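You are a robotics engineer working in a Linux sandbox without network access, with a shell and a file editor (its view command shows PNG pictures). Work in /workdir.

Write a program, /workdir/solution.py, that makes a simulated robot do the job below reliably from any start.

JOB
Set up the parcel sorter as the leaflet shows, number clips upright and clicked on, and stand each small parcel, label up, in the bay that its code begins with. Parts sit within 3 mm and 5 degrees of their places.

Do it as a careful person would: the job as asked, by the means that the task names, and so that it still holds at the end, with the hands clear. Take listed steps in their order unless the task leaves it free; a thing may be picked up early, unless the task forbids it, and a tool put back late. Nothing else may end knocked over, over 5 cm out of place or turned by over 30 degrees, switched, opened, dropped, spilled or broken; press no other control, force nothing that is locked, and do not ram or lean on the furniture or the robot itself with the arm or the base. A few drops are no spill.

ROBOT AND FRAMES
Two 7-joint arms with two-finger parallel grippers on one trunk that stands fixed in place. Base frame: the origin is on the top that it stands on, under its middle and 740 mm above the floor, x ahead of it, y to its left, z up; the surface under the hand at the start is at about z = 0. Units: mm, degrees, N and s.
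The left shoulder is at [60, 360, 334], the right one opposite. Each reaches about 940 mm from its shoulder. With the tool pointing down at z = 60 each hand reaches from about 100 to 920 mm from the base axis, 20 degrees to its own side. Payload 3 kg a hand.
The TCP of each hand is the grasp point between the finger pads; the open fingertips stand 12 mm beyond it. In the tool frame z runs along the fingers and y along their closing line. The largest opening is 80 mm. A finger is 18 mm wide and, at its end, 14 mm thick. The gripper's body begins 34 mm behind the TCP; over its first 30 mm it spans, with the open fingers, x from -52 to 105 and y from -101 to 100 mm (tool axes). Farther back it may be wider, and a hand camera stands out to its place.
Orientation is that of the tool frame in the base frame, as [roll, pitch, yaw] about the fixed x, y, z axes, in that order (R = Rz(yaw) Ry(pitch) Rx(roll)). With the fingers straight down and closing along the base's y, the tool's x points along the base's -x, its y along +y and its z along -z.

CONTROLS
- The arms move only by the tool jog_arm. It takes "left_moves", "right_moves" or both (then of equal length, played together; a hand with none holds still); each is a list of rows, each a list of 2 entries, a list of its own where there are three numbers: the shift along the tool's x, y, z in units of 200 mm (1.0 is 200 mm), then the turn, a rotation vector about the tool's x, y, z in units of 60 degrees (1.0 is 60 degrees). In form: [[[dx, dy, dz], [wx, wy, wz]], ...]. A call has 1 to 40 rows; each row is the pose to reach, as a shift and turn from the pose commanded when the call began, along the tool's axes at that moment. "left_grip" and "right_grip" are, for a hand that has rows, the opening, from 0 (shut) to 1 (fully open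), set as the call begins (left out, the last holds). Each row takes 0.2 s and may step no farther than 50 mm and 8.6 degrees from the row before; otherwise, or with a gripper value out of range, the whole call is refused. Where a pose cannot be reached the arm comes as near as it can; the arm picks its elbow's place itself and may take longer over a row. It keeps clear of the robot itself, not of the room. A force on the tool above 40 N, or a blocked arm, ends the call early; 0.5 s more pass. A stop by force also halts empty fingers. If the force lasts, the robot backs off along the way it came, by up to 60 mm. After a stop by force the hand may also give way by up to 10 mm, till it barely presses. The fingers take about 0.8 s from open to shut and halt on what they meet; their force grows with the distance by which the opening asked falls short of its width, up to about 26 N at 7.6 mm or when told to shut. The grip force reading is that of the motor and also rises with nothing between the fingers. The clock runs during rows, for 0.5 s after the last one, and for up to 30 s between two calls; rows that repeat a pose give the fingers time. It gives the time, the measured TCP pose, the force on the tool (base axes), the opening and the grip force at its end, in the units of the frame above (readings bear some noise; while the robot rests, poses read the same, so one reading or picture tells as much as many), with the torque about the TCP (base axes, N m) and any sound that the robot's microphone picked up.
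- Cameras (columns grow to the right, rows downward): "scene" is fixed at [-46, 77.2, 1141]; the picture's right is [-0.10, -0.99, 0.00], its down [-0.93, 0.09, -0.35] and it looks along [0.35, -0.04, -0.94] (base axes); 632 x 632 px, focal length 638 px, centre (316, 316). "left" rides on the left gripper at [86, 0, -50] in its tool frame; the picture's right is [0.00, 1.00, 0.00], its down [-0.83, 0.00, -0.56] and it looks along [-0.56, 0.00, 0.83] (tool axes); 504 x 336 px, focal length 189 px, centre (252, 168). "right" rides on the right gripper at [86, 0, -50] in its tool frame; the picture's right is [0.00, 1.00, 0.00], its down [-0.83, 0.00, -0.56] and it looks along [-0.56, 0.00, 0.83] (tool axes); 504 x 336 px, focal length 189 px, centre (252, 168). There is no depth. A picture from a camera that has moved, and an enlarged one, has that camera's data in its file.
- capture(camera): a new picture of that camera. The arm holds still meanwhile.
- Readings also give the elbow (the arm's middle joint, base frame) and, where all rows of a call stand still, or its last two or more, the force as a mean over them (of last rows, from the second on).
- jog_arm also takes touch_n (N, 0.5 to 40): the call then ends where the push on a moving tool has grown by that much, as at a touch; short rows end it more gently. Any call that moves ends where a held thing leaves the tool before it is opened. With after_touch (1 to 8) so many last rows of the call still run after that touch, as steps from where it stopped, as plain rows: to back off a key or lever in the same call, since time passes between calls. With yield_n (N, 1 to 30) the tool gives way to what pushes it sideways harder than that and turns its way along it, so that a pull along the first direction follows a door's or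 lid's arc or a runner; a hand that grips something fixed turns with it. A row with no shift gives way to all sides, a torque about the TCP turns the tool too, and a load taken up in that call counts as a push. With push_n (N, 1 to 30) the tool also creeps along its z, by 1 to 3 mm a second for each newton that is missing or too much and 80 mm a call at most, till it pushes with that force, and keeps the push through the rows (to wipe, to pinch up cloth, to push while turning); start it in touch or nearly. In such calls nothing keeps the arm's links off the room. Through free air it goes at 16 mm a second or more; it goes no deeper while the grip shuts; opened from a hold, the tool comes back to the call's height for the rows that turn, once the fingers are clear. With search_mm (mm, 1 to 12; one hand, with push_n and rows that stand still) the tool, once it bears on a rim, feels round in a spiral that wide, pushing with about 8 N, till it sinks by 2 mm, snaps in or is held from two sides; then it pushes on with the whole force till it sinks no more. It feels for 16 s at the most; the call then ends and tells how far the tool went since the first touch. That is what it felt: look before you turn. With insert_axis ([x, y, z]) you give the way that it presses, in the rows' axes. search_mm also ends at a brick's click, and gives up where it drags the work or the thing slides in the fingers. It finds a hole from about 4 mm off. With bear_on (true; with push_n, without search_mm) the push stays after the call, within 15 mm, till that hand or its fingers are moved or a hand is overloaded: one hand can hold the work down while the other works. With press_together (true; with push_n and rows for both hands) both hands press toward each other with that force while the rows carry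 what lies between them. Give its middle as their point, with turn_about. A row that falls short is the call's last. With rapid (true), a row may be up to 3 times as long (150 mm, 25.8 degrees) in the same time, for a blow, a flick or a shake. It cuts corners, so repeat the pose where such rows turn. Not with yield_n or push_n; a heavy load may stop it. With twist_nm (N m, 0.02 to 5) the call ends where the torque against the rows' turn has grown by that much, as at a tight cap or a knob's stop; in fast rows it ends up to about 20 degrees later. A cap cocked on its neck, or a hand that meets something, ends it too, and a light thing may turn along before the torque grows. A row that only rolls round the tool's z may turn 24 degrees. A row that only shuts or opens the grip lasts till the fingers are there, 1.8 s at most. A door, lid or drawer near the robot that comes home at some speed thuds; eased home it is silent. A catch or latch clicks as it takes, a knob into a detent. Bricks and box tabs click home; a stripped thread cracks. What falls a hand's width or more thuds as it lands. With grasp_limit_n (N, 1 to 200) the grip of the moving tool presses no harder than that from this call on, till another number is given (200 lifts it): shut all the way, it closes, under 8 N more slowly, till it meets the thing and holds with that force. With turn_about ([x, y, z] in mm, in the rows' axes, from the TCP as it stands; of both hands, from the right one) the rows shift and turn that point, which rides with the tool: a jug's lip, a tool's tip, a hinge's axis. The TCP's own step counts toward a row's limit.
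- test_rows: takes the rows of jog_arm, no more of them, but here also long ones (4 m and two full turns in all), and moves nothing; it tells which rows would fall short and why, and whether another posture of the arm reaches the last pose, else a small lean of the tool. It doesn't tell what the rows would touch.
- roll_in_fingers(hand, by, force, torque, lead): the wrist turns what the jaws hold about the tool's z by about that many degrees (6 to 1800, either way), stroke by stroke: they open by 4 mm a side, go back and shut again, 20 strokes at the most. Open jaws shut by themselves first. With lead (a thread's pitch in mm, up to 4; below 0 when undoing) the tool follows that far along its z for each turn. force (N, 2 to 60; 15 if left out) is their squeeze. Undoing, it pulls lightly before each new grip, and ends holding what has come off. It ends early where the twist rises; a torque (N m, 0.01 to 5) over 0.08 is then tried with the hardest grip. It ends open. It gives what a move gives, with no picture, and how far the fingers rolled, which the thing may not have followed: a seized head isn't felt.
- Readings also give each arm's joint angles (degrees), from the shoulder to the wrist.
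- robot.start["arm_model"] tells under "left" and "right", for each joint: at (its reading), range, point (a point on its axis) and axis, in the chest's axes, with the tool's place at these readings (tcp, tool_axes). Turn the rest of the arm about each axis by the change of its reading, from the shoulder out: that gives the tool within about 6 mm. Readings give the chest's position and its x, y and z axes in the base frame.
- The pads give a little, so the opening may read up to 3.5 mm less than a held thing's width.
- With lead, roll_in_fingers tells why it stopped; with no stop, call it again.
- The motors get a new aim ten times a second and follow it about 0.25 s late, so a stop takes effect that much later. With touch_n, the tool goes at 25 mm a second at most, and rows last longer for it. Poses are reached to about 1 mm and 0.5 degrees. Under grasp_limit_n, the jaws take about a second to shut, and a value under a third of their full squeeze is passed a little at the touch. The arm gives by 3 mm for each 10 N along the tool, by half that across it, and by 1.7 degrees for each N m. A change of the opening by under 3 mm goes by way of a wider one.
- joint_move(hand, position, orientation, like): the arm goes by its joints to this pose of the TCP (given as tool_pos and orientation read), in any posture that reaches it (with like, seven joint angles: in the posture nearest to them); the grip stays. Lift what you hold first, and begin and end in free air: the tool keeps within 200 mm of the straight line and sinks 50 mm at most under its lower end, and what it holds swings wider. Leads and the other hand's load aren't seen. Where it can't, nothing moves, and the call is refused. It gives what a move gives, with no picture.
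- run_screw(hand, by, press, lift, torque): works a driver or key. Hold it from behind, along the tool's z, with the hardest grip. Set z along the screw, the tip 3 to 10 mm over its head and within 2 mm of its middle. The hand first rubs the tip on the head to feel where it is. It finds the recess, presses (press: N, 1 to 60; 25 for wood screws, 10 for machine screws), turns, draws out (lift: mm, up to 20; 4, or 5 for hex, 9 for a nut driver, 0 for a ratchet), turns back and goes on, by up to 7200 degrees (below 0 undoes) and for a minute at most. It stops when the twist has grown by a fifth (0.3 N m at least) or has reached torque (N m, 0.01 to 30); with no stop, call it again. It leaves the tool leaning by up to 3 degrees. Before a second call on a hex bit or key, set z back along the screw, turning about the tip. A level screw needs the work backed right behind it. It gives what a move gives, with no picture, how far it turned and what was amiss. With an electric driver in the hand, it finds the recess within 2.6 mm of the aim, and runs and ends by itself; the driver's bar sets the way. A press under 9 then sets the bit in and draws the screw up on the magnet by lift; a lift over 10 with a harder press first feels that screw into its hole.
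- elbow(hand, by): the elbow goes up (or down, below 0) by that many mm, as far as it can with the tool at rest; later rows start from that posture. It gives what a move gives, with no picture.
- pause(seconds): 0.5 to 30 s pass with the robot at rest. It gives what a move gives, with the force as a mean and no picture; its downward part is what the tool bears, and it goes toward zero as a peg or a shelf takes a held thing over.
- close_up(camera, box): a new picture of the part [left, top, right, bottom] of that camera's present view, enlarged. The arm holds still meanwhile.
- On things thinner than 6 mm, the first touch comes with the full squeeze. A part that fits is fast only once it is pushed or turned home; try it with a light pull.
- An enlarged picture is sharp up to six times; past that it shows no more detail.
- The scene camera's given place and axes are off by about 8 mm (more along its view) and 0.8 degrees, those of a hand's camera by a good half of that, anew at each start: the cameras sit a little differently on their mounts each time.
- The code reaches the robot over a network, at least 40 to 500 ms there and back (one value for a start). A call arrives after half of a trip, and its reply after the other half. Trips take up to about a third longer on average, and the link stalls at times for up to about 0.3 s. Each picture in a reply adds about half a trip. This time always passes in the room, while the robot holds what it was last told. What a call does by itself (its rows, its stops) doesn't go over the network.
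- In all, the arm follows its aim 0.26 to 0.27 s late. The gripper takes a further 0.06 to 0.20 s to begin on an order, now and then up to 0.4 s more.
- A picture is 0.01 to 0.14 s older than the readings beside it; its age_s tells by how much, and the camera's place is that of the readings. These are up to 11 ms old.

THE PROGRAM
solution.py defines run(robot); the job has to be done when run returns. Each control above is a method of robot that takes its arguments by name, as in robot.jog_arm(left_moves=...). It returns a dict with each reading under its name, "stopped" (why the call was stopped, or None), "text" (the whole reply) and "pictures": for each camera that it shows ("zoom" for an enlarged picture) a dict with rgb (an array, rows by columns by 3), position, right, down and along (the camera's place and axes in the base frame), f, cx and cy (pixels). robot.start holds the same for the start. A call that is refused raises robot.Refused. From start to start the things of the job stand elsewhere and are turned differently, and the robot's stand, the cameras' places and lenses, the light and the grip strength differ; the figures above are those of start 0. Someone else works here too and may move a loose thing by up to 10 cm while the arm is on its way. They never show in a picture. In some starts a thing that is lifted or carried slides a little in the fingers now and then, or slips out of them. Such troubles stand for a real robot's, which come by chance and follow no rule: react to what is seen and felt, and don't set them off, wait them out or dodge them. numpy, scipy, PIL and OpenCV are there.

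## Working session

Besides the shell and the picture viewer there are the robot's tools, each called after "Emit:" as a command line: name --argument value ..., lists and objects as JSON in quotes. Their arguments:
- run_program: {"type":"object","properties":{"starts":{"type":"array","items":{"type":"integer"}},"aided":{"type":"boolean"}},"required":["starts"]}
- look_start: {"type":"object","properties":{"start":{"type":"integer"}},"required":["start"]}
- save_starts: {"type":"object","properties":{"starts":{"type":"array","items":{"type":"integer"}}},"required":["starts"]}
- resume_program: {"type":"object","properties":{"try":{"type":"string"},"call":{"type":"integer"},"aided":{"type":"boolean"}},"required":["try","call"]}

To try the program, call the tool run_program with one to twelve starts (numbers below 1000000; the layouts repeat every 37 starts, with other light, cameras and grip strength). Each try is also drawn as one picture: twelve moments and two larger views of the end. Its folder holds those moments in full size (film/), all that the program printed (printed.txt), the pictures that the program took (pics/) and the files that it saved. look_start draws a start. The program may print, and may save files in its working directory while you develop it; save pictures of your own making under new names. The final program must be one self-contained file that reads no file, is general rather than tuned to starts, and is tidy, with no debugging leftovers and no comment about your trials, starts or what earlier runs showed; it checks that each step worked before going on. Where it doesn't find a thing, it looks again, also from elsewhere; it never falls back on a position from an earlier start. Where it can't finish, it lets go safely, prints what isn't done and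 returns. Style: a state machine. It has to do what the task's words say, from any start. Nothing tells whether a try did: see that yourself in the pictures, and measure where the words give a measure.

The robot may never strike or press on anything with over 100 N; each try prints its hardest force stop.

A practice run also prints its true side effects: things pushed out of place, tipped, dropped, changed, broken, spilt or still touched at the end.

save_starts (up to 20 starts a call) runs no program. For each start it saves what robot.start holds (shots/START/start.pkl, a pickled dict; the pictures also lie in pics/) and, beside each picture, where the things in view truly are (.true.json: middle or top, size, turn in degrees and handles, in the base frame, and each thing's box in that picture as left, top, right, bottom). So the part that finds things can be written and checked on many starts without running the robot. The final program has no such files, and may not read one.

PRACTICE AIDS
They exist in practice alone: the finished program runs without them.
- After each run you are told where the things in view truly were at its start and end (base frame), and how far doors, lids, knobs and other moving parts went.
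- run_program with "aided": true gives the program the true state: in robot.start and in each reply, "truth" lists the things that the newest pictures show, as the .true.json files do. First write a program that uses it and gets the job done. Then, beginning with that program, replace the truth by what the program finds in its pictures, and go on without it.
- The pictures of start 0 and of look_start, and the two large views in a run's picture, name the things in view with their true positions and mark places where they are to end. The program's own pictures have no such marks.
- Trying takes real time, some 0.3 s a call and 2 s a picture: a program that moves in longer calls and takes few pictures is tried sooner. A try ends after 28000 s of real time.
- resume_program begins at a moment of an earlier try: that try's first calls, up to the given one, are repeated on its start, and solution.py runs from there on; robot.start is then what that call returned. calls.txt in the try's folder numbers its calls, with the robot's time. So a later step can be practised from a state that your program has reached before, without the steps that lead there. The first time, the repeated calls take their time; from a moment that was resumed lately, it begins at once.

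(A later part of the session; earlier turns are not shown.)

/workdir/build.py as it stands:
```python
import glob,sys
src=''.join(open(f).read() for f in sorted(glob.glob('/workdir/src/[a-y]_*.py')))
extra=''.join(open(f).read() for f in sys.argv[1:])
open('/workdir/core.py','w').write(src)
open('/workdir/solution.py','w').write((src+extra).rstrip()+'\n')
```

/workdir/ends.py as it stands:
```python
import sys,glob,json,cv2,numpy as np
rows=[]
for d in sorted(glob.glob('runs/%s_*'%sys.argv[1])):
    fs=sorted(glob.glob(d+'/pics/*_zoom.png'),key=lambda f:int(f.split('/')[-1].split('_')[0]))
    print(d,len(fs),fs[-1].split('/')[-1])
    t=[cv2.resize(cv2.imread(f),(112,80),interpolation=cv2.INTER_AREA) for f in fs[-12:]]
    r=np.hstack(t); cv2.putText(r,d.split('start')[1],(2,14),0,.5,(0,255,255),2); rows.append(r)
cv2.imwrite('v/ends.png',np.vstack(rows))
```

Emit:
run_program --starts '[287,288,289,290,291,292,293,294,295,296,318,322]'

```text
start 287: the program ran to its end; ended at 1083 s after 688 calls; force stops 0; side effects: none; picture: runs/060_start287/film.png
truly, at the start (base frame, mm): short divider middle [296.0, 202.0, 22.0], turned 0.0 degrees; short divider middle [296.0, 164.0, 22.0], turned 0.0 degrees; short divider middle [296.0, 126.0, 22.0], turned 0.0 degrees; short divider middle [296.0, 88.0, 22.0], turned 0.0 degrees; long divider middle [466.0, -145.0, 22.0], turned -90.0 degrees; small parcel middle [397.0, -496.0, 31.0], turned -60.0 degrees; small parcel middle [527.0, -492.0, 36.0], turned -19.0 degrees; small parcel middle [249.0, -399.0, 28.0], turned -40.0 degrees; small parcel middle [413.0, -368.0, 34.0], turned -179.0 degrees; small parcel middle [422.0, -219.0, 29.0], turned 90.0 degrees; small parcel middle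 [110.0, -476.0, 38.0], turned -157.0 degrees; number clip middle [504.0, -76.0, 10.0], turned 160.0 degrees; number clip middle [447.0, 205.0, 10.0], turned -54.0 degrees; number clip middle [148.0, -70.0, 10.0], turned 0.0 degrees; number clip middle [481.0, 73.0, 10.0], turned -108.0 degrees; number clip middle [546.0, 258.0, 10.0], turned -43.0 degrees
truly, at the end (base frame, mm): short divider middle [312.0, -303.0, 24.0], turned 0.0 degrees; short divider middle [311.0, -198.0, 24.0], turned 0.0 degrees; short divider middle [311.0, -93.0, 24.0], turned 0.0 degrees; short divider middle [311.0, 12.0, 24.0], turned 0.0 degrees; long divider middle [311.0, -146.0, 24.0], turned -90.0 degrees; small parcel middle [347.0, -40.0, 37.0], turned -90.0 degrees; small parcel middle [347.0, -145.0, 42.0], turned -90.0 degrees; small parcel middle [346.0, -250.0, 34.0], turned -90.0 degrees; small parcel middle [275.0, -39.0, 40.0], turned -90.0 degrees; small parcel middle [275.0, -146.0, 35.0], turned -90.0 degrees; small parcel middle [275.0, -250.0, 44.0], turned -90.0 degrees; number clip middle [388.0, -12.0, 52.0], turned -90.0 degrees; number clip middle [388.0, -117.0, 52.0], turned -89.0 degrees; number clip middle [388.0, -222.0, 52.0], turned -90.0 degrees; number clip middle [234.0, -12.0, 52.0], turned -90.0 degrees; number clip middle [234.0, -117.0, 52.0], turned -90.0 degrees
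Setback: parcel 6 slipped out of the fingers.

start 288: the program ran to its end; ended at 1028 s after 682 calls; force stops 0; side effects: none; picture: runs/060_start288/film.png
truly, at the start (base frame, mm): short divider middle [296.0, 402.0, 22.0], turned 0.0 degrees; short divider middle [296.0, 364.0, 22.0], turned 0.0 degrees; short divider middle [296.0, 326.0, 22.0], turned 0.0 degrees; short divider middle [296.0, 288.0, 22.0], turned 0.0 degrees; long divider middle [466.0, 55.0, 22.0], turned -90.0 degrees; small parcel middle [415.0, -451.0, 31.0], turned -137.0 degrees; small parcel middle [426.0, -307.0, 36.0], turned 76.0 degrees; small parcel middle [168.0, -119.0, 28.0], turned -85.0 degrees; small parcel middle [521.0, -285.0, 34.0], turned -57.0 degrees; small parcel middle [389.0, -189.0, 29.0], turned -79.0 degrees; small parcel middle [240.0, -257.0, 38.0], turned 111.0 degrees; number clip middle [114.0, 204.0, 10.0], turned 150.0 degrees; number clip middle [405.0, 261.0, 10.0], turned -27.0 degrees; number clip middle [408.0, 390.0, 10.0], turned -15.0 degrees; number clip middle [453.0, 317.0, 10.0], turned 1.0 degrees; number clip middle [547.0, 326.0, 10.0], turned -100.0 degrees
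truly, at the end (base frame, mm): short divider middle [311.0, -102.0, 24.0], turned 0.0 degrees; short divider middle [311.0, 3.0, 24.0], turned 0.0 degrees; short divider middle [311.0, 108.0, 24.0], turned 0.0 degrees; short divider middle [311.0, 213.0, 24.0], turned 0.0 degrees; long divider middle [311.0, 56.0, 24.0], turned -90.0 degrees; small parcel middle [346.0, 160.0, 37.0], turned -90.0 degrees; small parcel middle [347.0, 55.0, 42.0], turned -90.0 degrees; small parcel middle [346.0, -50.0, 34.0], turned -90.0 degrees; small parcel middle [275.0, 159.0, 40.0], turned -90.0 degrees; small parcel middle [275.0, 55.0, 35.0], turned -90.0 degrees; small parcel middle [275.0, -51.0, 44.0], turned -90.0 degrees; number clip middle [388.0, 188.0, 52.0], turned -90.0 degrees; number clip middle [388.0, 83.0, 52.0], turned -90.0 degrees; number clip middle [388.0, -22.0, 52.0], turned -90.0 degrees; number clip middle [234.0, 188.0, 52.0], turned -90.0 degrees; number clip middle [234.0, 83.0, 52.0], turned -90.0 degrees
Setback: the fingers did not shut on clip 5.

start 289: the program ran to its end; ended at 1491 s after 830 calls; force stops 0; side effects: none; picture: runs/060_start289/film.png
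truly, at the start (base frame, mm): short divider middle [246.0, 402.0, 22.0], turned 0.0 degrees; short divider middle [246.0, 364.0, 22.0], turned 0.0 degrees; short divider middle [246.0, 326.0, 22.0], turned 0.0 degrees; short divider middle [246.0, 288.0, 22.0], turned 0.0 degrees; long divider middle [416.0, 55.0, 22.0], turned -90.0 degrees; small parcel middle [5.0, -234.0, 31.0], turned -177.0 degrees; small parcel middle [431.0, -227.0, 36.0], turned 130.0 degrees; small parcel middle [32.0, -133.0, 28.0], turned -3.0 degrees; small parcel middle [433.0, -367.0, 34.0], turned 63.0 degrees; small parcel middle [317.0, -194.0, 29.0], turned 19.0 degrees; number clip middle [622.0, 380.0, 10.0], turned 40.0 degrees; number clip middle [381.0, 283.0, 10.0], turned -173.0 degrees; number clip middle [437.0, 328.0, 10.0], turned 22.0 degrees; number clip middle [392.0, 384.0, 10.0], turned 92.0 degrees; number clip middle [518.0, 428.0, 10.0], turned 165.0 degrees; steel roller middle [321.0, 520.0, 24.0], turned 0.0 degrees
truly, at the end (base frame, mm): short divider middle [261.0, -103.0, 24.0], turned -180.0 degrees; short divider middle [261.0, 3.0, 24.0], turned 0.0 degrees; short divider middle [261.0, 108.0, 24.0], turned 0.0 degrees; short divider middle [261.0, 213.0, 24.0], turned 0.0 degrees; long divider middle [261.0, 55.0, 24.0], turned -90.0 degrees; small parcel middle [297.0, 160.0, 37.0], turned -90.0 degrees; small parcel middle [297.0, 55.0, 42.0], turned -90.0 degrees; small parcel middle [296.0, -51.0, 34.0], turned -90.0 degrees; small parcel middle [226.0, 160.0, 40.0], turned -90.0 degrees; small parcel middle [225.0, 54.0, 35.0], turned -90.0 degrees; small parcel middle [226.0, -50.0, 44.0], turned -90.0 degrees; number clip middle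 [338.0, 188.0, 52.0], turned -90.0 degrees; number clip middle [338.0, 83.0, 52.0], turned -90.0 degrees; number clip middle [338.0, -22.0, 52.0], turned -90.0 degrees; number clip middle [184.0, 188.0, 52.0], turned -90.0 degrees; number clip middle [184.0, 83.0, 52.0], turned -90.0 degrees
Setback: the hand met something on its way to parcel 1.

start 290: the program ran to its end; ended at 1170 s after 736 calls; force stops 0; side effects: none; picture: runs/060_start290/film.png
truly, at the start (base frame, mm): short divider middle [296.0, 302.0, 22.0], turned 0.0 degrees; short divider middle [296.0, 264.0, 22.0], turned 0.0 degrees; short divider middle [296.0, 226.0, 22.0], turned 0.0 degrees; short divider middle [296.0, 188.0, 22.0], turned 0.0 degrees; long divider middle [466.0, -45.0, 22.0], turned -90.0 degrees; small parcel middle [410.0, -386.0, 31.0], turned 93.0 degrees; small parcel middle [271.0, -443.0, 36.0], turned 46.0 degrees; small parcel middle [310.0, -557.0, 28.0], turned 20.0 degrees; small parcel middle [577.0, -398.0, 34.0], turned -6.0 degrees; small parcel middle [127.0, -179.0, 29.0], turned 120.0 degrees; small parcel middle [304.0, -330.0, 38.0], turned 154.0 degrees; number clip middle [552.0, 188.0, 10.0], turned 59.0 degrees; number clip middle [137.0, 129.0, 10.0], turned -157.0 degrees; number clip middle [465.0, 286.0, 10.0], turned 84.0 degrees; number clip middle [172.0, -92.0, 10.0], turned 130.0 degrees; number clip middle [131.0, 262.0, 10.0], turned 36.0 degrees
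truly, at the end (base frame, mm): short divider middle [310.0, -203.0, 24.0], turned 0.0 degrees; short divider middle [310.0, -98.0, 24.0], turned 0.0 degrees; short divider middle [310.0, 7.0, 24.0], turned 0.0 degrees; short divider middle [310.0, 113.0, 24.0], turned 0.0 degrees; long divider middle [310.0, -45.0, 24.0], turned -90.0 degrees; small parcel middle [347.0, 61.0, 37.0], turned -90.0 degrees; small parcel middle [348.0, -45.0, 42.0], turned -90.0 degrees; small parcel middle [346.0, -150.0, 34.0], turned -90.0 degrees; small parcel middle [275.0, 59.0, 40.0], turned -90.0 degrees; small parcel middle [274.0, -45.0, 35.0], turned -90.0 degrees; small parcel middle [275.0, -151.0, 44.0], turned -90.0 degrees; number clip middle [388.0, 88.0, 52.0], turned -90.0 degrees; number clip middle [388.0, -17.0, 52.0], turned -90.0 degrees; number clip middle [388.0, -122.0, 52.0], turned -90.0 degrees; number clip middle [234.0, 88.0, 52.0], turned -91.0 degrees; number clip middle [234.0, -17.0, 52.0], turned -90.0 degrees
Setback: there is no clear way for the right arm.

start 291: the program ran to its end; ended at 1152 s after 772 calls; force stops 0; side effects: none; picture: runs/060_start291/film.png
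truly, at the start (base frame, mm): short divider middle [296.0, 2.0, 22.0], turned 0.0 degrees; short divider middle [296.0, -36.0, 22.0], turned 0.0 degrees; short divider middle [296.0, -74.0, 22.0], turned 0.0 degrees; short divider middle [296.0, -112.0, 22.0], turned 0.0 degrees; long divider middle [466.0, -345.0, 22.0], turned -90.0 degrees; small parcel middle [274.0, -792.0, 31.0], turned 89.0 degrees; small parcel middle [544.0, -682.0, 36.0], turned -77.0 degrees; small parcel middle [416.0, -615.0, 34.0], turned -177.0 degrees; small parcel middle [430.0, -810.0, 29.0], turned -103.0 degrees; number clip middle [557.0, -67.0, 10.0], turned 153.0 degrees; number clip middle [136.0, -235.0, 10.0], turned 136.0 degrees; number clip middle [469.0, -99.0, 10.0], turned -91.0 degrees; number clip middle [426.0, -297.0, 10.0], turned 159.0 degrees; number clip middle [398.0, -107.0, 10.0], turned 86.0 degrees; number clip middle [503.0, -47.0, 10.0], turned 18.0 degrees; sorter leaflet middle [639.0, -340.0, 133.0], turned -90.0 degrees
truly, at the end (base frame, mm): short divider middle [312.0, -503.0, 24.0], turned 0.0 degrees; short divider middle [311.0, -398.0, 24.0], turned 0.0 degrees; short divider middle [311.0, -293.0, 24.0], turned 0.0 degrees; short divider middle [311.0, -188.0, 24.0], turned 0.0 degrees; long divider middle [312.0, -345.0, 24.0], turned -90.0 degrees; small parcel middle [347.0, -241.0, 37.0], turned -90.0 degrees; small parcel middle [348.0, -344.0, 42.0], turned -90.0 degrees; small parcel middle [346.0, -450.0, 34.0], turned -90.0 degrees; small parcel middle [275.0, -240.0, 40.0], turned -90.0 degrees; small parcel middle [275.0, -345.0, 35.0], turned -90.0 degrees; small parcel middle [276.0, -451.0, 44.0], turned -90.0 degrees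; number clip middle [388.0, -212.0, 52.0], turned -90.0 degrees; number clip middle [388.0, -317.0, 52.0], turned -90.0 degrees; number clip middle [388.0, -422.0, 52.0], turned -90.0 degrees; number clip middle [234.0, -212.0, 52.0], turned -90.0 degrees; number clip middle [234.0, -317.0, 52.0], turned -89.0 degrees

start 292: the program ran to its end; ended at 1035 s after 680 calls; force stops 0; side effects: none; picture: runs/060_start292/film.png
truly, at the start (base frame, mm): short divider middle [296.0, -98.0, 22.0], turned 0.0 degrees; short divider middle [296.0, -136.0, 22.0], turned 0.0 degrees; short divider middle [296.0, -174.0, 22.0], turned 0.0 degrees; short divider middle [296.0, -212.0, 22.0], turned 0.0 degrees; long divider middle [466.0, -445.0, 22.0], turned -90.0 degrees; small parcel middle [414.0, -786.0, 31.0], turned -86.0 degrees; small parcel middle [137.0, -864.0, 36.0], turned 82.0 degrees; small parcel middle [303.0, -777.0, 28.0], turned -67.0 degrees; small parcel middle [366.0, -918.0, 34.0], turned 137.0 degrees; small parcel middle [399.0, -665.0, 29.0], turned 99.0 degrees; small parcel middle [101.0, -556.0, 38.0], turned -27.0 degrees; number clip middle [408.0, -167.0, 10.0], turned -29.0 degrees; number clip middle [436.0, -344.0, 10.0], turned -81.0 degrees; number clip middle [413.0, -274.0, 10.0], turned -106.0 degrees; number clip middle [538.0, -113.0, 10.0], turned -158.0 degrees; number clip middle [541.0, -64.0, 10.0], turned 46.0 degrees
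truly, at the end (base frame, mm): short divider middle [310.0, -603.0, 24.0], turned 0.0 degrees; short divider middle [310.0, -498.0, 24.0], turned 0.0 degrees; short divider middle [310.0, -393.0, 24.0], turned 0.0 degrees; short divider middle [310.0, -288.0, 24.0], turned 0.0 degrees; long divider middle [310.0, -445.0, 24.0], turned -90.0 degrees; small parcel middle [347.0, -340.0, 37.0], turned -90.0 degrees; small parcel middle [348.0, -445.0, 42.0], turned -90.0 degrees; small parcel middle [346.0, -550.0, 34.0], turned -90.0 degrees; small parcel middle [275.0, -341.0, 40.0], turned -90.0 degrees; small parcel middle [274.0, -445.0, 35.0], turned -89.0 degrees; small parcel middle [275.0, -552.0, 44.0], turned -90.0 degrees; number clip middle [388.0, -312.0, 52.0], turned -90.0 degrees; number clip middle [388.0, -417.0, 52.0], turned -89.0 degrees; number clip middle [388.0, -522.0, 52.0], turned -90.0 degrees; number clip middle [234.0, -312.0, 52.0], turned -90.0 degrees; number clip middle [234.0, -417.0, 52.0], turned -90.0 degrees

start 293: the program ran to its end; ended at 1398 s after 891 calls; force stops 0; side effects: none; picture: runs/060_start293/film.png
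truly, at the start (base frame, mm): short divider middle [296.0, 502.0, 22.0], turned 0.0 degrees; short divider middle [296.0, 464.0, 22.0], turned 0.0 degrees; short divider middle [296.0, 426.0, 22.0], turned 0.0 degrees; short divider middle [296.0, 388.0, 22.0], turned 0.0 degrees; long divider middle [466.0, 155.0, 22.0], turned -90.0 degrees; small parcel middle [491.0, -159.0, 31.0], turned -94.0 degrees; small parcel middle [330.0, -250.0, 36.0], turned -46.0 degrees; small parcel middle [424.0, 76.0, 28.0], turned -88.0 degrees; small parcel middle [112.0, 60.0, 34.0], turned -151.0 degrees; small parcel middle [71.0, -188.0, 29.0], turned 171.0 degrees; small parcel middle [201.0, -129.0, 38.0], turned 56.0 degrees; number clip middle [462.0, 405.0, 10.0], turned 103.0 degrees; number clip middle [553.0, 435.0, 10.0], turned 97.0 degrees; number clip middle [416.0, 361.0, 10.0], turned -178.0 degrees; number clip middle [521.0, 550.0, 10.0], turned 99.0 degrees; number clip middle [457.0, 500.0, 10.0], turned -159.0 degrees
truly, at the end (base frame, mm): short divider middle [311.0, -2.0, 24.0], turned 0.0 degrees; short divider middle [311.0, 103.0, 24.0], turned 0.0 degrees; short divider middle [311.0, 208.0, 24.0], turned 0.0 degrees; short divider middle [311.0, 313.0, 24.0], turned 0.0 degrees; long divider middle [311.0, 156.0, 24.0], turned -90.0 degrees; small parcel middle [347.0, 260.0, 37.0], turned -90.0 degrees; small parcel middle [347.0, 155.0, 42.0], turned -90.0 degrees; small parcel middle [346.0, 50.0, 34.0], turned -90.0 degrees; small parcel middle [276.0, 261.0, 40.0], turned -90.0 degrees; small parcel middle [274.0, 155.0, 35.0], turned -90.0 degrees; small parcel middle [275.0, 49.0, 44.0], turned -90.0 degrees; number clip middle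 [388.0, 288.0, 52.0], turned -90.0 degrees; number clip middle [388.0, 183.0, 52.0], turned -90.0 degrees; number clip middle [388.0, 78.0, 52.0], turned -90.0 degrees; number clip middle [234.0, 288.0, 52.0], turned -90.0 degrees; number clip middle [234.0, 183.0, 52.0], turned -90.0 degrees
Setback: clip 3 slipped out of the fingers.
Setback: the fingers did not shut on clip 6.
Setback: parcel 4 slipped out of the fingers.
Setback: the left arm does not reach parcel 5.
Setback: the left arm does not reach parcel 5.
Setback: parcel 5 slipped out of the fingers.
Setback: parcel 5 slipped out of the fingers.

start 294: the program ran to its end; ended at 1569 s after 963 calls; force stops 0; side effects: none; picture: runs/060_start294/film.png
truly, at the start (base frame, mm): short divider middle [296.0, -98.0, 22.0], turned 0.0 degrees; short divider middle [296.0, -136.0, 22.0], turned 0.0 degrees; short divider middle [296.0, -174.0, 22.0], turned 0.0 degrees; short divider middle [296.0, -212.0, 22.0], turned 0.0 degrees; long divider middle [466.0, -445.0, 22.0], turned -90.0 degrees; small parcel middle [301.0, -939.0, 31.0], turned 72.0 degrees; small parcel middle [436.0, -885.0, 36.0], turned 55.0 degrees; small parcel middle [45.0, -611.0, 28.0], turned 33.0 degrees; small parcel middle [410.0, -710.0, 34.0], turned -139.0 degrees; small parcel middle [547.0, -798.0, 29.0], turned 63.0 degrees; small parcel middle [189.0, -833.0, 38.0], turned -152.0 degrees; number clip middle [448.0, -203.0, 10.0], turned -127.0 degrees; number clip middle [435.0, -147.0, 10.0], turned 45.0 degrees; number clip middle [528.0, 6.0, 10.0], turned -40.0 degrees; number clip middle [167.0, -504.0, 10.0], turned -175.0 degrees; number clip middle [493.0, -58.0, 10.0], turned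 -169.0 degrees
truly, at the end (base frame, mm): short divider middle [311.0, -602.0, 24.0], turned -180.0 degrees; short divider middle [311.0, -497.0, 24.0], turned 0.0 degrees; short divider middle [310.0, -392.0, 24.0], turned 0.0 degrees; short divider middle [310.0, -287.0, 24.0], turned 0.0 degrees; long divider middle [310.0, -444.0, 24.0], turned -90.0 degrees; small parcel middle [348.0, -340.0, 37.0], turned -90.0 degrees; small parcel middle [348.0, -444.0, 42.0], turned -90.0 degrees; small parcel middle [347.0, -549.0, 34.0], turned -89.0 degrees; small parcel middle [276.0, -340.0, 40.0], turned -90.0 degrees; small parcel middle [275.0, -445.0, 35.0], turned -90.0 degrees; small parcel middle [276.0, -551.0, 44.0], turned -90.0 degrees; number clip middle [388.0, -312.0, 52.0], turned -90.0 degrees; number clip middle [388.0, -417.0, 52.0], turned -90.0 degrees; number clip middle [388.0, -522.0, 52.0], turned -90.0 degrees; number clip middle [234.0, -312.0, 52.0], turned -90.0 degrees; number clip middle [234.0, -417.0, 52.0], turned -90.0 degrees
Setback: the fingers did not shut on clip 3.
Setback: clip 4 does not go into its place.

start 295: the program ran to its end; ended at 1033 s after 715 calls; force stops 0; side effects: none; picture: runs/060_start295/film.png
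truly, at the start (base frame, mm): short divider middle [296.0, 502.0, 22.0], turned 0.0 degrees; short divider middle [296.0, 464.0, 22.0], turned 0.0 degrees; short divider middle [296.0, 426.0, 22.0], turned 0.0 degrees; short divider middle [296.0, 388.0, 22.0], turned 0.0 degrees; long divider middle [466.0, 155.0, 22.0], turned -90.0 degrees; small parcel middle [275.0, -302.0, 31.0], turned -36.0 degrees; small parcel middle [457.0, -357.0, 36.0], turned 95.0 degrees; small parcel middle [422.0, -62.0, 28.0], turned 87.0 degrees; small parcel middle [204.0, -187.0, 34.0], turned 110.0 degrees; small parcel middle [372.0, -169.0, 29.0], turned 168.0 degrees; small parcel middle [522.0, -141.0, 38.0], turned -110.0 degrees; number clip middle [434.0, 266.0, 10.0], turned 129.0 degrees; number clip middle [424.0, 472.0, 10.0], turned 47.0 degrees; number clip middle [585.0, 582.0, 10.0], turned 50.0 degrees; number clip middle [300.0, 530.0, 10.0], turned 1.0 degrees; number clip middle [550.0, 430.0, 10.0], turned -59.0 degrees
truly, at the end (base frame, mm): short divider middle [311.0, -2.0, 24.0], turned 0.0 degrees; short divider middle [312.0, 103.0, 24.0], turned 0.0 degrees; short divider middle [312.0, 208.0, 24.0], turned 0.0 degrees; short divider middle [312.0, 313.0, 24.0], turned 0.0 degrees; long divider middle [311.0, 156.0, 24.0], turned -90.0 degrees; small parcel middle [346.0, 259.0, 37.0], turned -90.0 degrees; small parcel middle [347.0, 155.0, 42.0], turned -90.0 degrees; small parcel middle [346.0, 50.0, 34.0], turned -90.0 degrees; small parcel middle [275.0, 261.0, 40.0], turned -90.0 degrees; small parcel middle [275.0, 155.0, 35.0], turned -90.0 degrees; small parcel middle [275.0, 50.0, 44.0], turned -90.0 degrees; number clip middle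 [388.0, 288.0, 52.0], turned -90.0 degrees; number clip middle [388.0, 183.0, 52.0], turned -90.0 degrees; number clip middle [388.0, 78.0, 52.0], turned -90.0 degrees; number clip middle [234.0, 288.0, 52.0], turned -90.0 degrees; number clip middle [234.0, 183.0, 52.0], turned -90.0 degrees
Setback: parcel 2 slipped out of the fingers.

start 296: the program ran to its end; ended at 1107 s after 808 calls; force stops 0; side effects: none; picture: runs/060_start296/film.png
truly, at the start (base frame, mm): short divider middle [296.0, 402.0, 22.0], turned 0.0 degrees; short divider middle [296.0, 364.0, 22.0], turned 0.0 degrees; short divider middle [296.0, 326.0, 22.0], turned 0.0 degrees; short divider middle [296.0, 288.0, 22.0], turned 0.0 degrees; long divider middle [466.0, 55.0, 22.0], turned -90.0 degrees; small parcel middle [451.0, -278.0, 31.0], turned -73.0 degrees; small parcel middle [568.0, -368.0, 36.0], turned 31.0 degrees; small parcel middle [278.0, -234.0, 28.0], turned 27.0 degrees; small parcel middle [314.0, -402.0, 34.0], turned 133.0 degrees; small parcel middle [145.0, -34.0, 29.0], turned -136.0 degrees; small parcel middle [192.0, -350.0, 38.0], turned 88.0 degrees; number clip middle [411.0, 386.0, 10.0], turned -155.0 degrees; number clip middle [427.0, 192.0, 10.0], turned 115.0 degrees; number clip middle [420.0, 270.0, 10.0], turned 99.0 degrees; number clip middle [538.0, 347.0, 10.0], turned 138.0 degrees; number clip middle [179.0, 218.0, 10.0], turned 99.0 degrees
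truly, at the end (base frame, mm): short divider middle [311.0, -102.0, 24.0], turned 0.0 degrees; short divider middle [311.0, 3.0, 24.0], turned 0.0 degrees; short divider middle [311.0, 108.0, 24.0], turned 0.0 degrees; short divider middle [311.0, 213.0, 24.0], turned 0.0 degrees; long divider middle [311.0, 56.0, 24.0], turned -90.0 degrees; small parcel middle [347.0, 160.0, 37.0], turned -90.0 degrees; small parcel middle [347.0, 56.0, 42.0], turned -90.0 degrees; small parcel middle [346.0, -50.0, 34.0], turned -90.0 degrees; small parcel middle [275.0, 161.0, 40.0], turned -90.0 degrees; small parcel middle [275.0, 56.0, 35.0], turned -90.0 degrees; small parcel middle [275.0, -51.0, 44.0], turned -90.0 degrees; number clip middle [388.0, 188.0, 52.0], turned -90.0 degrees; number clip middle [388.0, 83.0, 52.0], turned -90.0 degrees; number clip middle [388.0, -22.0, 52.0], turned -90.0 degrees; number clip middle [234.0, 188.0, 52.0], turned -90.0 degrees; number clip middle [234.0, 83.0, 52.0], turned -90.0 degrees
Setback: clip 2 slipped out of the fingers.
Setback: parcel 6 slipped out of the fingers.

start 318: the program ran to its end; ended at 1334 s after 820 calls; force stops 0; side effects: none; picture: runs/060_start318/film.png
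truly, at the start (base frame, mm): short divider middle [246.0, 152.0, 22.0], turned 0.0 degrees; short divider middle [246.0, 114.0, 22.0], turned 0.0 degrees; short divider middle [246.0, 76.0, 22.0], turned 0.0 degrees; short divider middle [246.0, 38.0, 22.0], turned 0.0 degrees; long divider middle [416.0, -195.0, 22.0], turned -90.0 degrees; small parcel middle [315.0, -697.0, 31.0], turned -136.0 degrees; small parcel middle [518.0, -610.0, 36.0], turned 57.0 degrees; small parcel middle [272.0, -581.0, 28.0], turned -99.0 degrees; small parcel middle [169.0, -485.0, 34.0], turned -59.0 degrees; small parcel middle [523.0, -492.0, 29.0], turned -18.0 degrees; number clip middle [456.0, -91.0, 10.0], turned -121.0 degrees; number clip middle [376.0, 87.0, 10.0], turned 148.0 degrees; number clip middle [365.0, -267.0, 10.0], turned -31.0 degrees; number clip middle [372.0, -20.0, 10.0], turned -49.0 degrees; number clip middle [576.0, 52.0, 10.0], turned -152.0 degrees; number clip middle [496.0, 208.0, 10.0], turned -175.0 degrees
truly, at the end (base frame, mm): short divider middle [261.0, -352.0, 24.0], turned 0.0 degrees; short divider middle [261.0, -247.0, 24.0], turned 0.0 degrees; short divider middle [261.0, -142.0, 24.0], turned 0.0 degrees; short divider middle [261.0, -37.0, 24.0], turned 0.0 degrees; long divider middle [261.0, -195.0, 24.0], turned -90.0 degrees; small parcel middle [298.0, -90.0, 37.0], turned -90.0 degrees; small parcel middle [298.0, -194.0, 42.0], turned -90.0 degrees; small parcel middle [296.0, -300.0, 34.0], turned -90.0 degrees; small parcel middle [226.0, -90.0, 40.0], turned -90.0 degrees; small parcel middle [225.0, -196.0, 35.0], turned -90.0 degrees; small parcel middle [225.0, -300.0, 44.0], turned -90.0 degrees;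 number clip middle [338.0, -62.0, 52.0], turned -90.0 degrees; number clip middle [338.0, -167.0, 52.0], turned -90.0 degrees; number clip middle [338.0, -272.0, 52.0], turned -90.0 degrees; number clip middle [184.0, -62.0, 52.0], turned -90.0 degrees; number clip middle [184.0, -167.0, 52.0], turned -90.0 degrees
Setback: the fingers did not shut on clip 6.

start 322: the program ran to its end; ended at 1041 s after 662 calls; force stops 0; side effects: none; picture: runs/060_start322/film.png
truly, at the start (base frame, mm): short divider middle [246.0, 402.0, 22.0], turned 0.0 degrees; short divider middle [246.0, 364.0, 22.0], turned 0.0 degrees; short divider middle [246.0, 326.0, 22.0], turned 0.0 degrees; short divider middle [246.0, 288.0, 22.0], turned 0.0 degrees; long divider middle [416.0, 55.0, 22.0], turned -90.0 degrees; small parcel middle [225.0, -207.0, 31.0], turned 72.0 degrees; small parcel middle [430.0, -248.0, 36.0], turned -95.0 degrees; small parcel middle [101.0, 71.0, 28.0], turned 17.0 degrees; small parcel middle [306.0, -350.0, 34.0], turned 60.0 degrees; small parcel middle [81.0, -192.0, 29.0], turned -102.0 degrees; small parcel middle [539.0, -421.0, 38.0], turned 152.0 degrees; number clip middle [400.0, 288.0, 10.0], turned -156.0 degrees; number clip middle [450.0, 382.0, 10.0], turned -5.0 degrees; number clip middle [452.0, 201.0, 10.0], turned -129.0 degrees; number clip middle [369.0, 108.0, 10.0], turned 101.0 degrees; number clip middle [580.0, 391.0, 10.0], turned 106.0 degrees
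truly, at the end (base frame, mm): short divider middle [262.0, -102.0, 24.0], turned 0.0 degrees; short divider middle [261.0, 3.0, 24.0], turned 0.0 degrees; short divider middle [261.0, 108.0, 24.0], turned 0.0 degrees; short divider middle [261.0, 213.0, 24.0], turned 0.0 degrees; long divider middle [261.0, 56.0, 24.0], turned -90.0 degrees; small parcel middle [297.0, 160.0, 37.0], turned -90.0 degrees; small parcel middle [298.0, 55.0, 42.0], turned -90.0 degrees; small parcel middle [297.0, -49.0, 34.0], turned -90.0 degrees; small parcel middle [225.0, 160.0, 40.0], turned -90.0 degrees; small parcel middle [225.0, 56.0, 35.0], turned -90.0 degrees; small parcel middle [226.0, -51.0, 44.0], turned -90.0 degrees; number clip middle [338.0, 188.0, 52.0], turned -90.0 degrees; number clip middle [338.0, 83.0, 52.0], turned -90.0 degrees; number clip middle [338.0, -22.0, 52.0], turned -90.0 degrees; number clip middle [184.0, 188.0, 52.0], turned -90.0 degrees; number clip middle [184.0, 83.0, 52.0], turned -90.0 degrees
```

```bash
cd /workdir && python ends.py 060 && ls -la solution.py && cp solution.py /tmp/sol_check.py && python build.py && diff solution.py /tmp/sol_check.py && echo same && wc solution.py
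```

```text
runs/060_start287 116 745_zoom.png
runs/060_start288 110 737_zoom.png
runs/060_start289 136 891_zoom.png
runs/060_start290 103 795_zoom.png
runs/060_start291 115 831_zoom.png
runs/060_start292 100 735_zoom.png
runs/060_start293 179 954_zoom.png
runs/060_start294 149 1027_zoom.png
runs/060_start295 120 769_zoom.png
runs/060_start296 129 863_zoom.png
runs/060_start318 136 882_zoom.png
runs/060_start322 101 717_zoom.png
-rw-r--r-- 1 agent agent 127211 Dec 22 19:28 solution.py
same
  2429  15666 127211 solution.py
```

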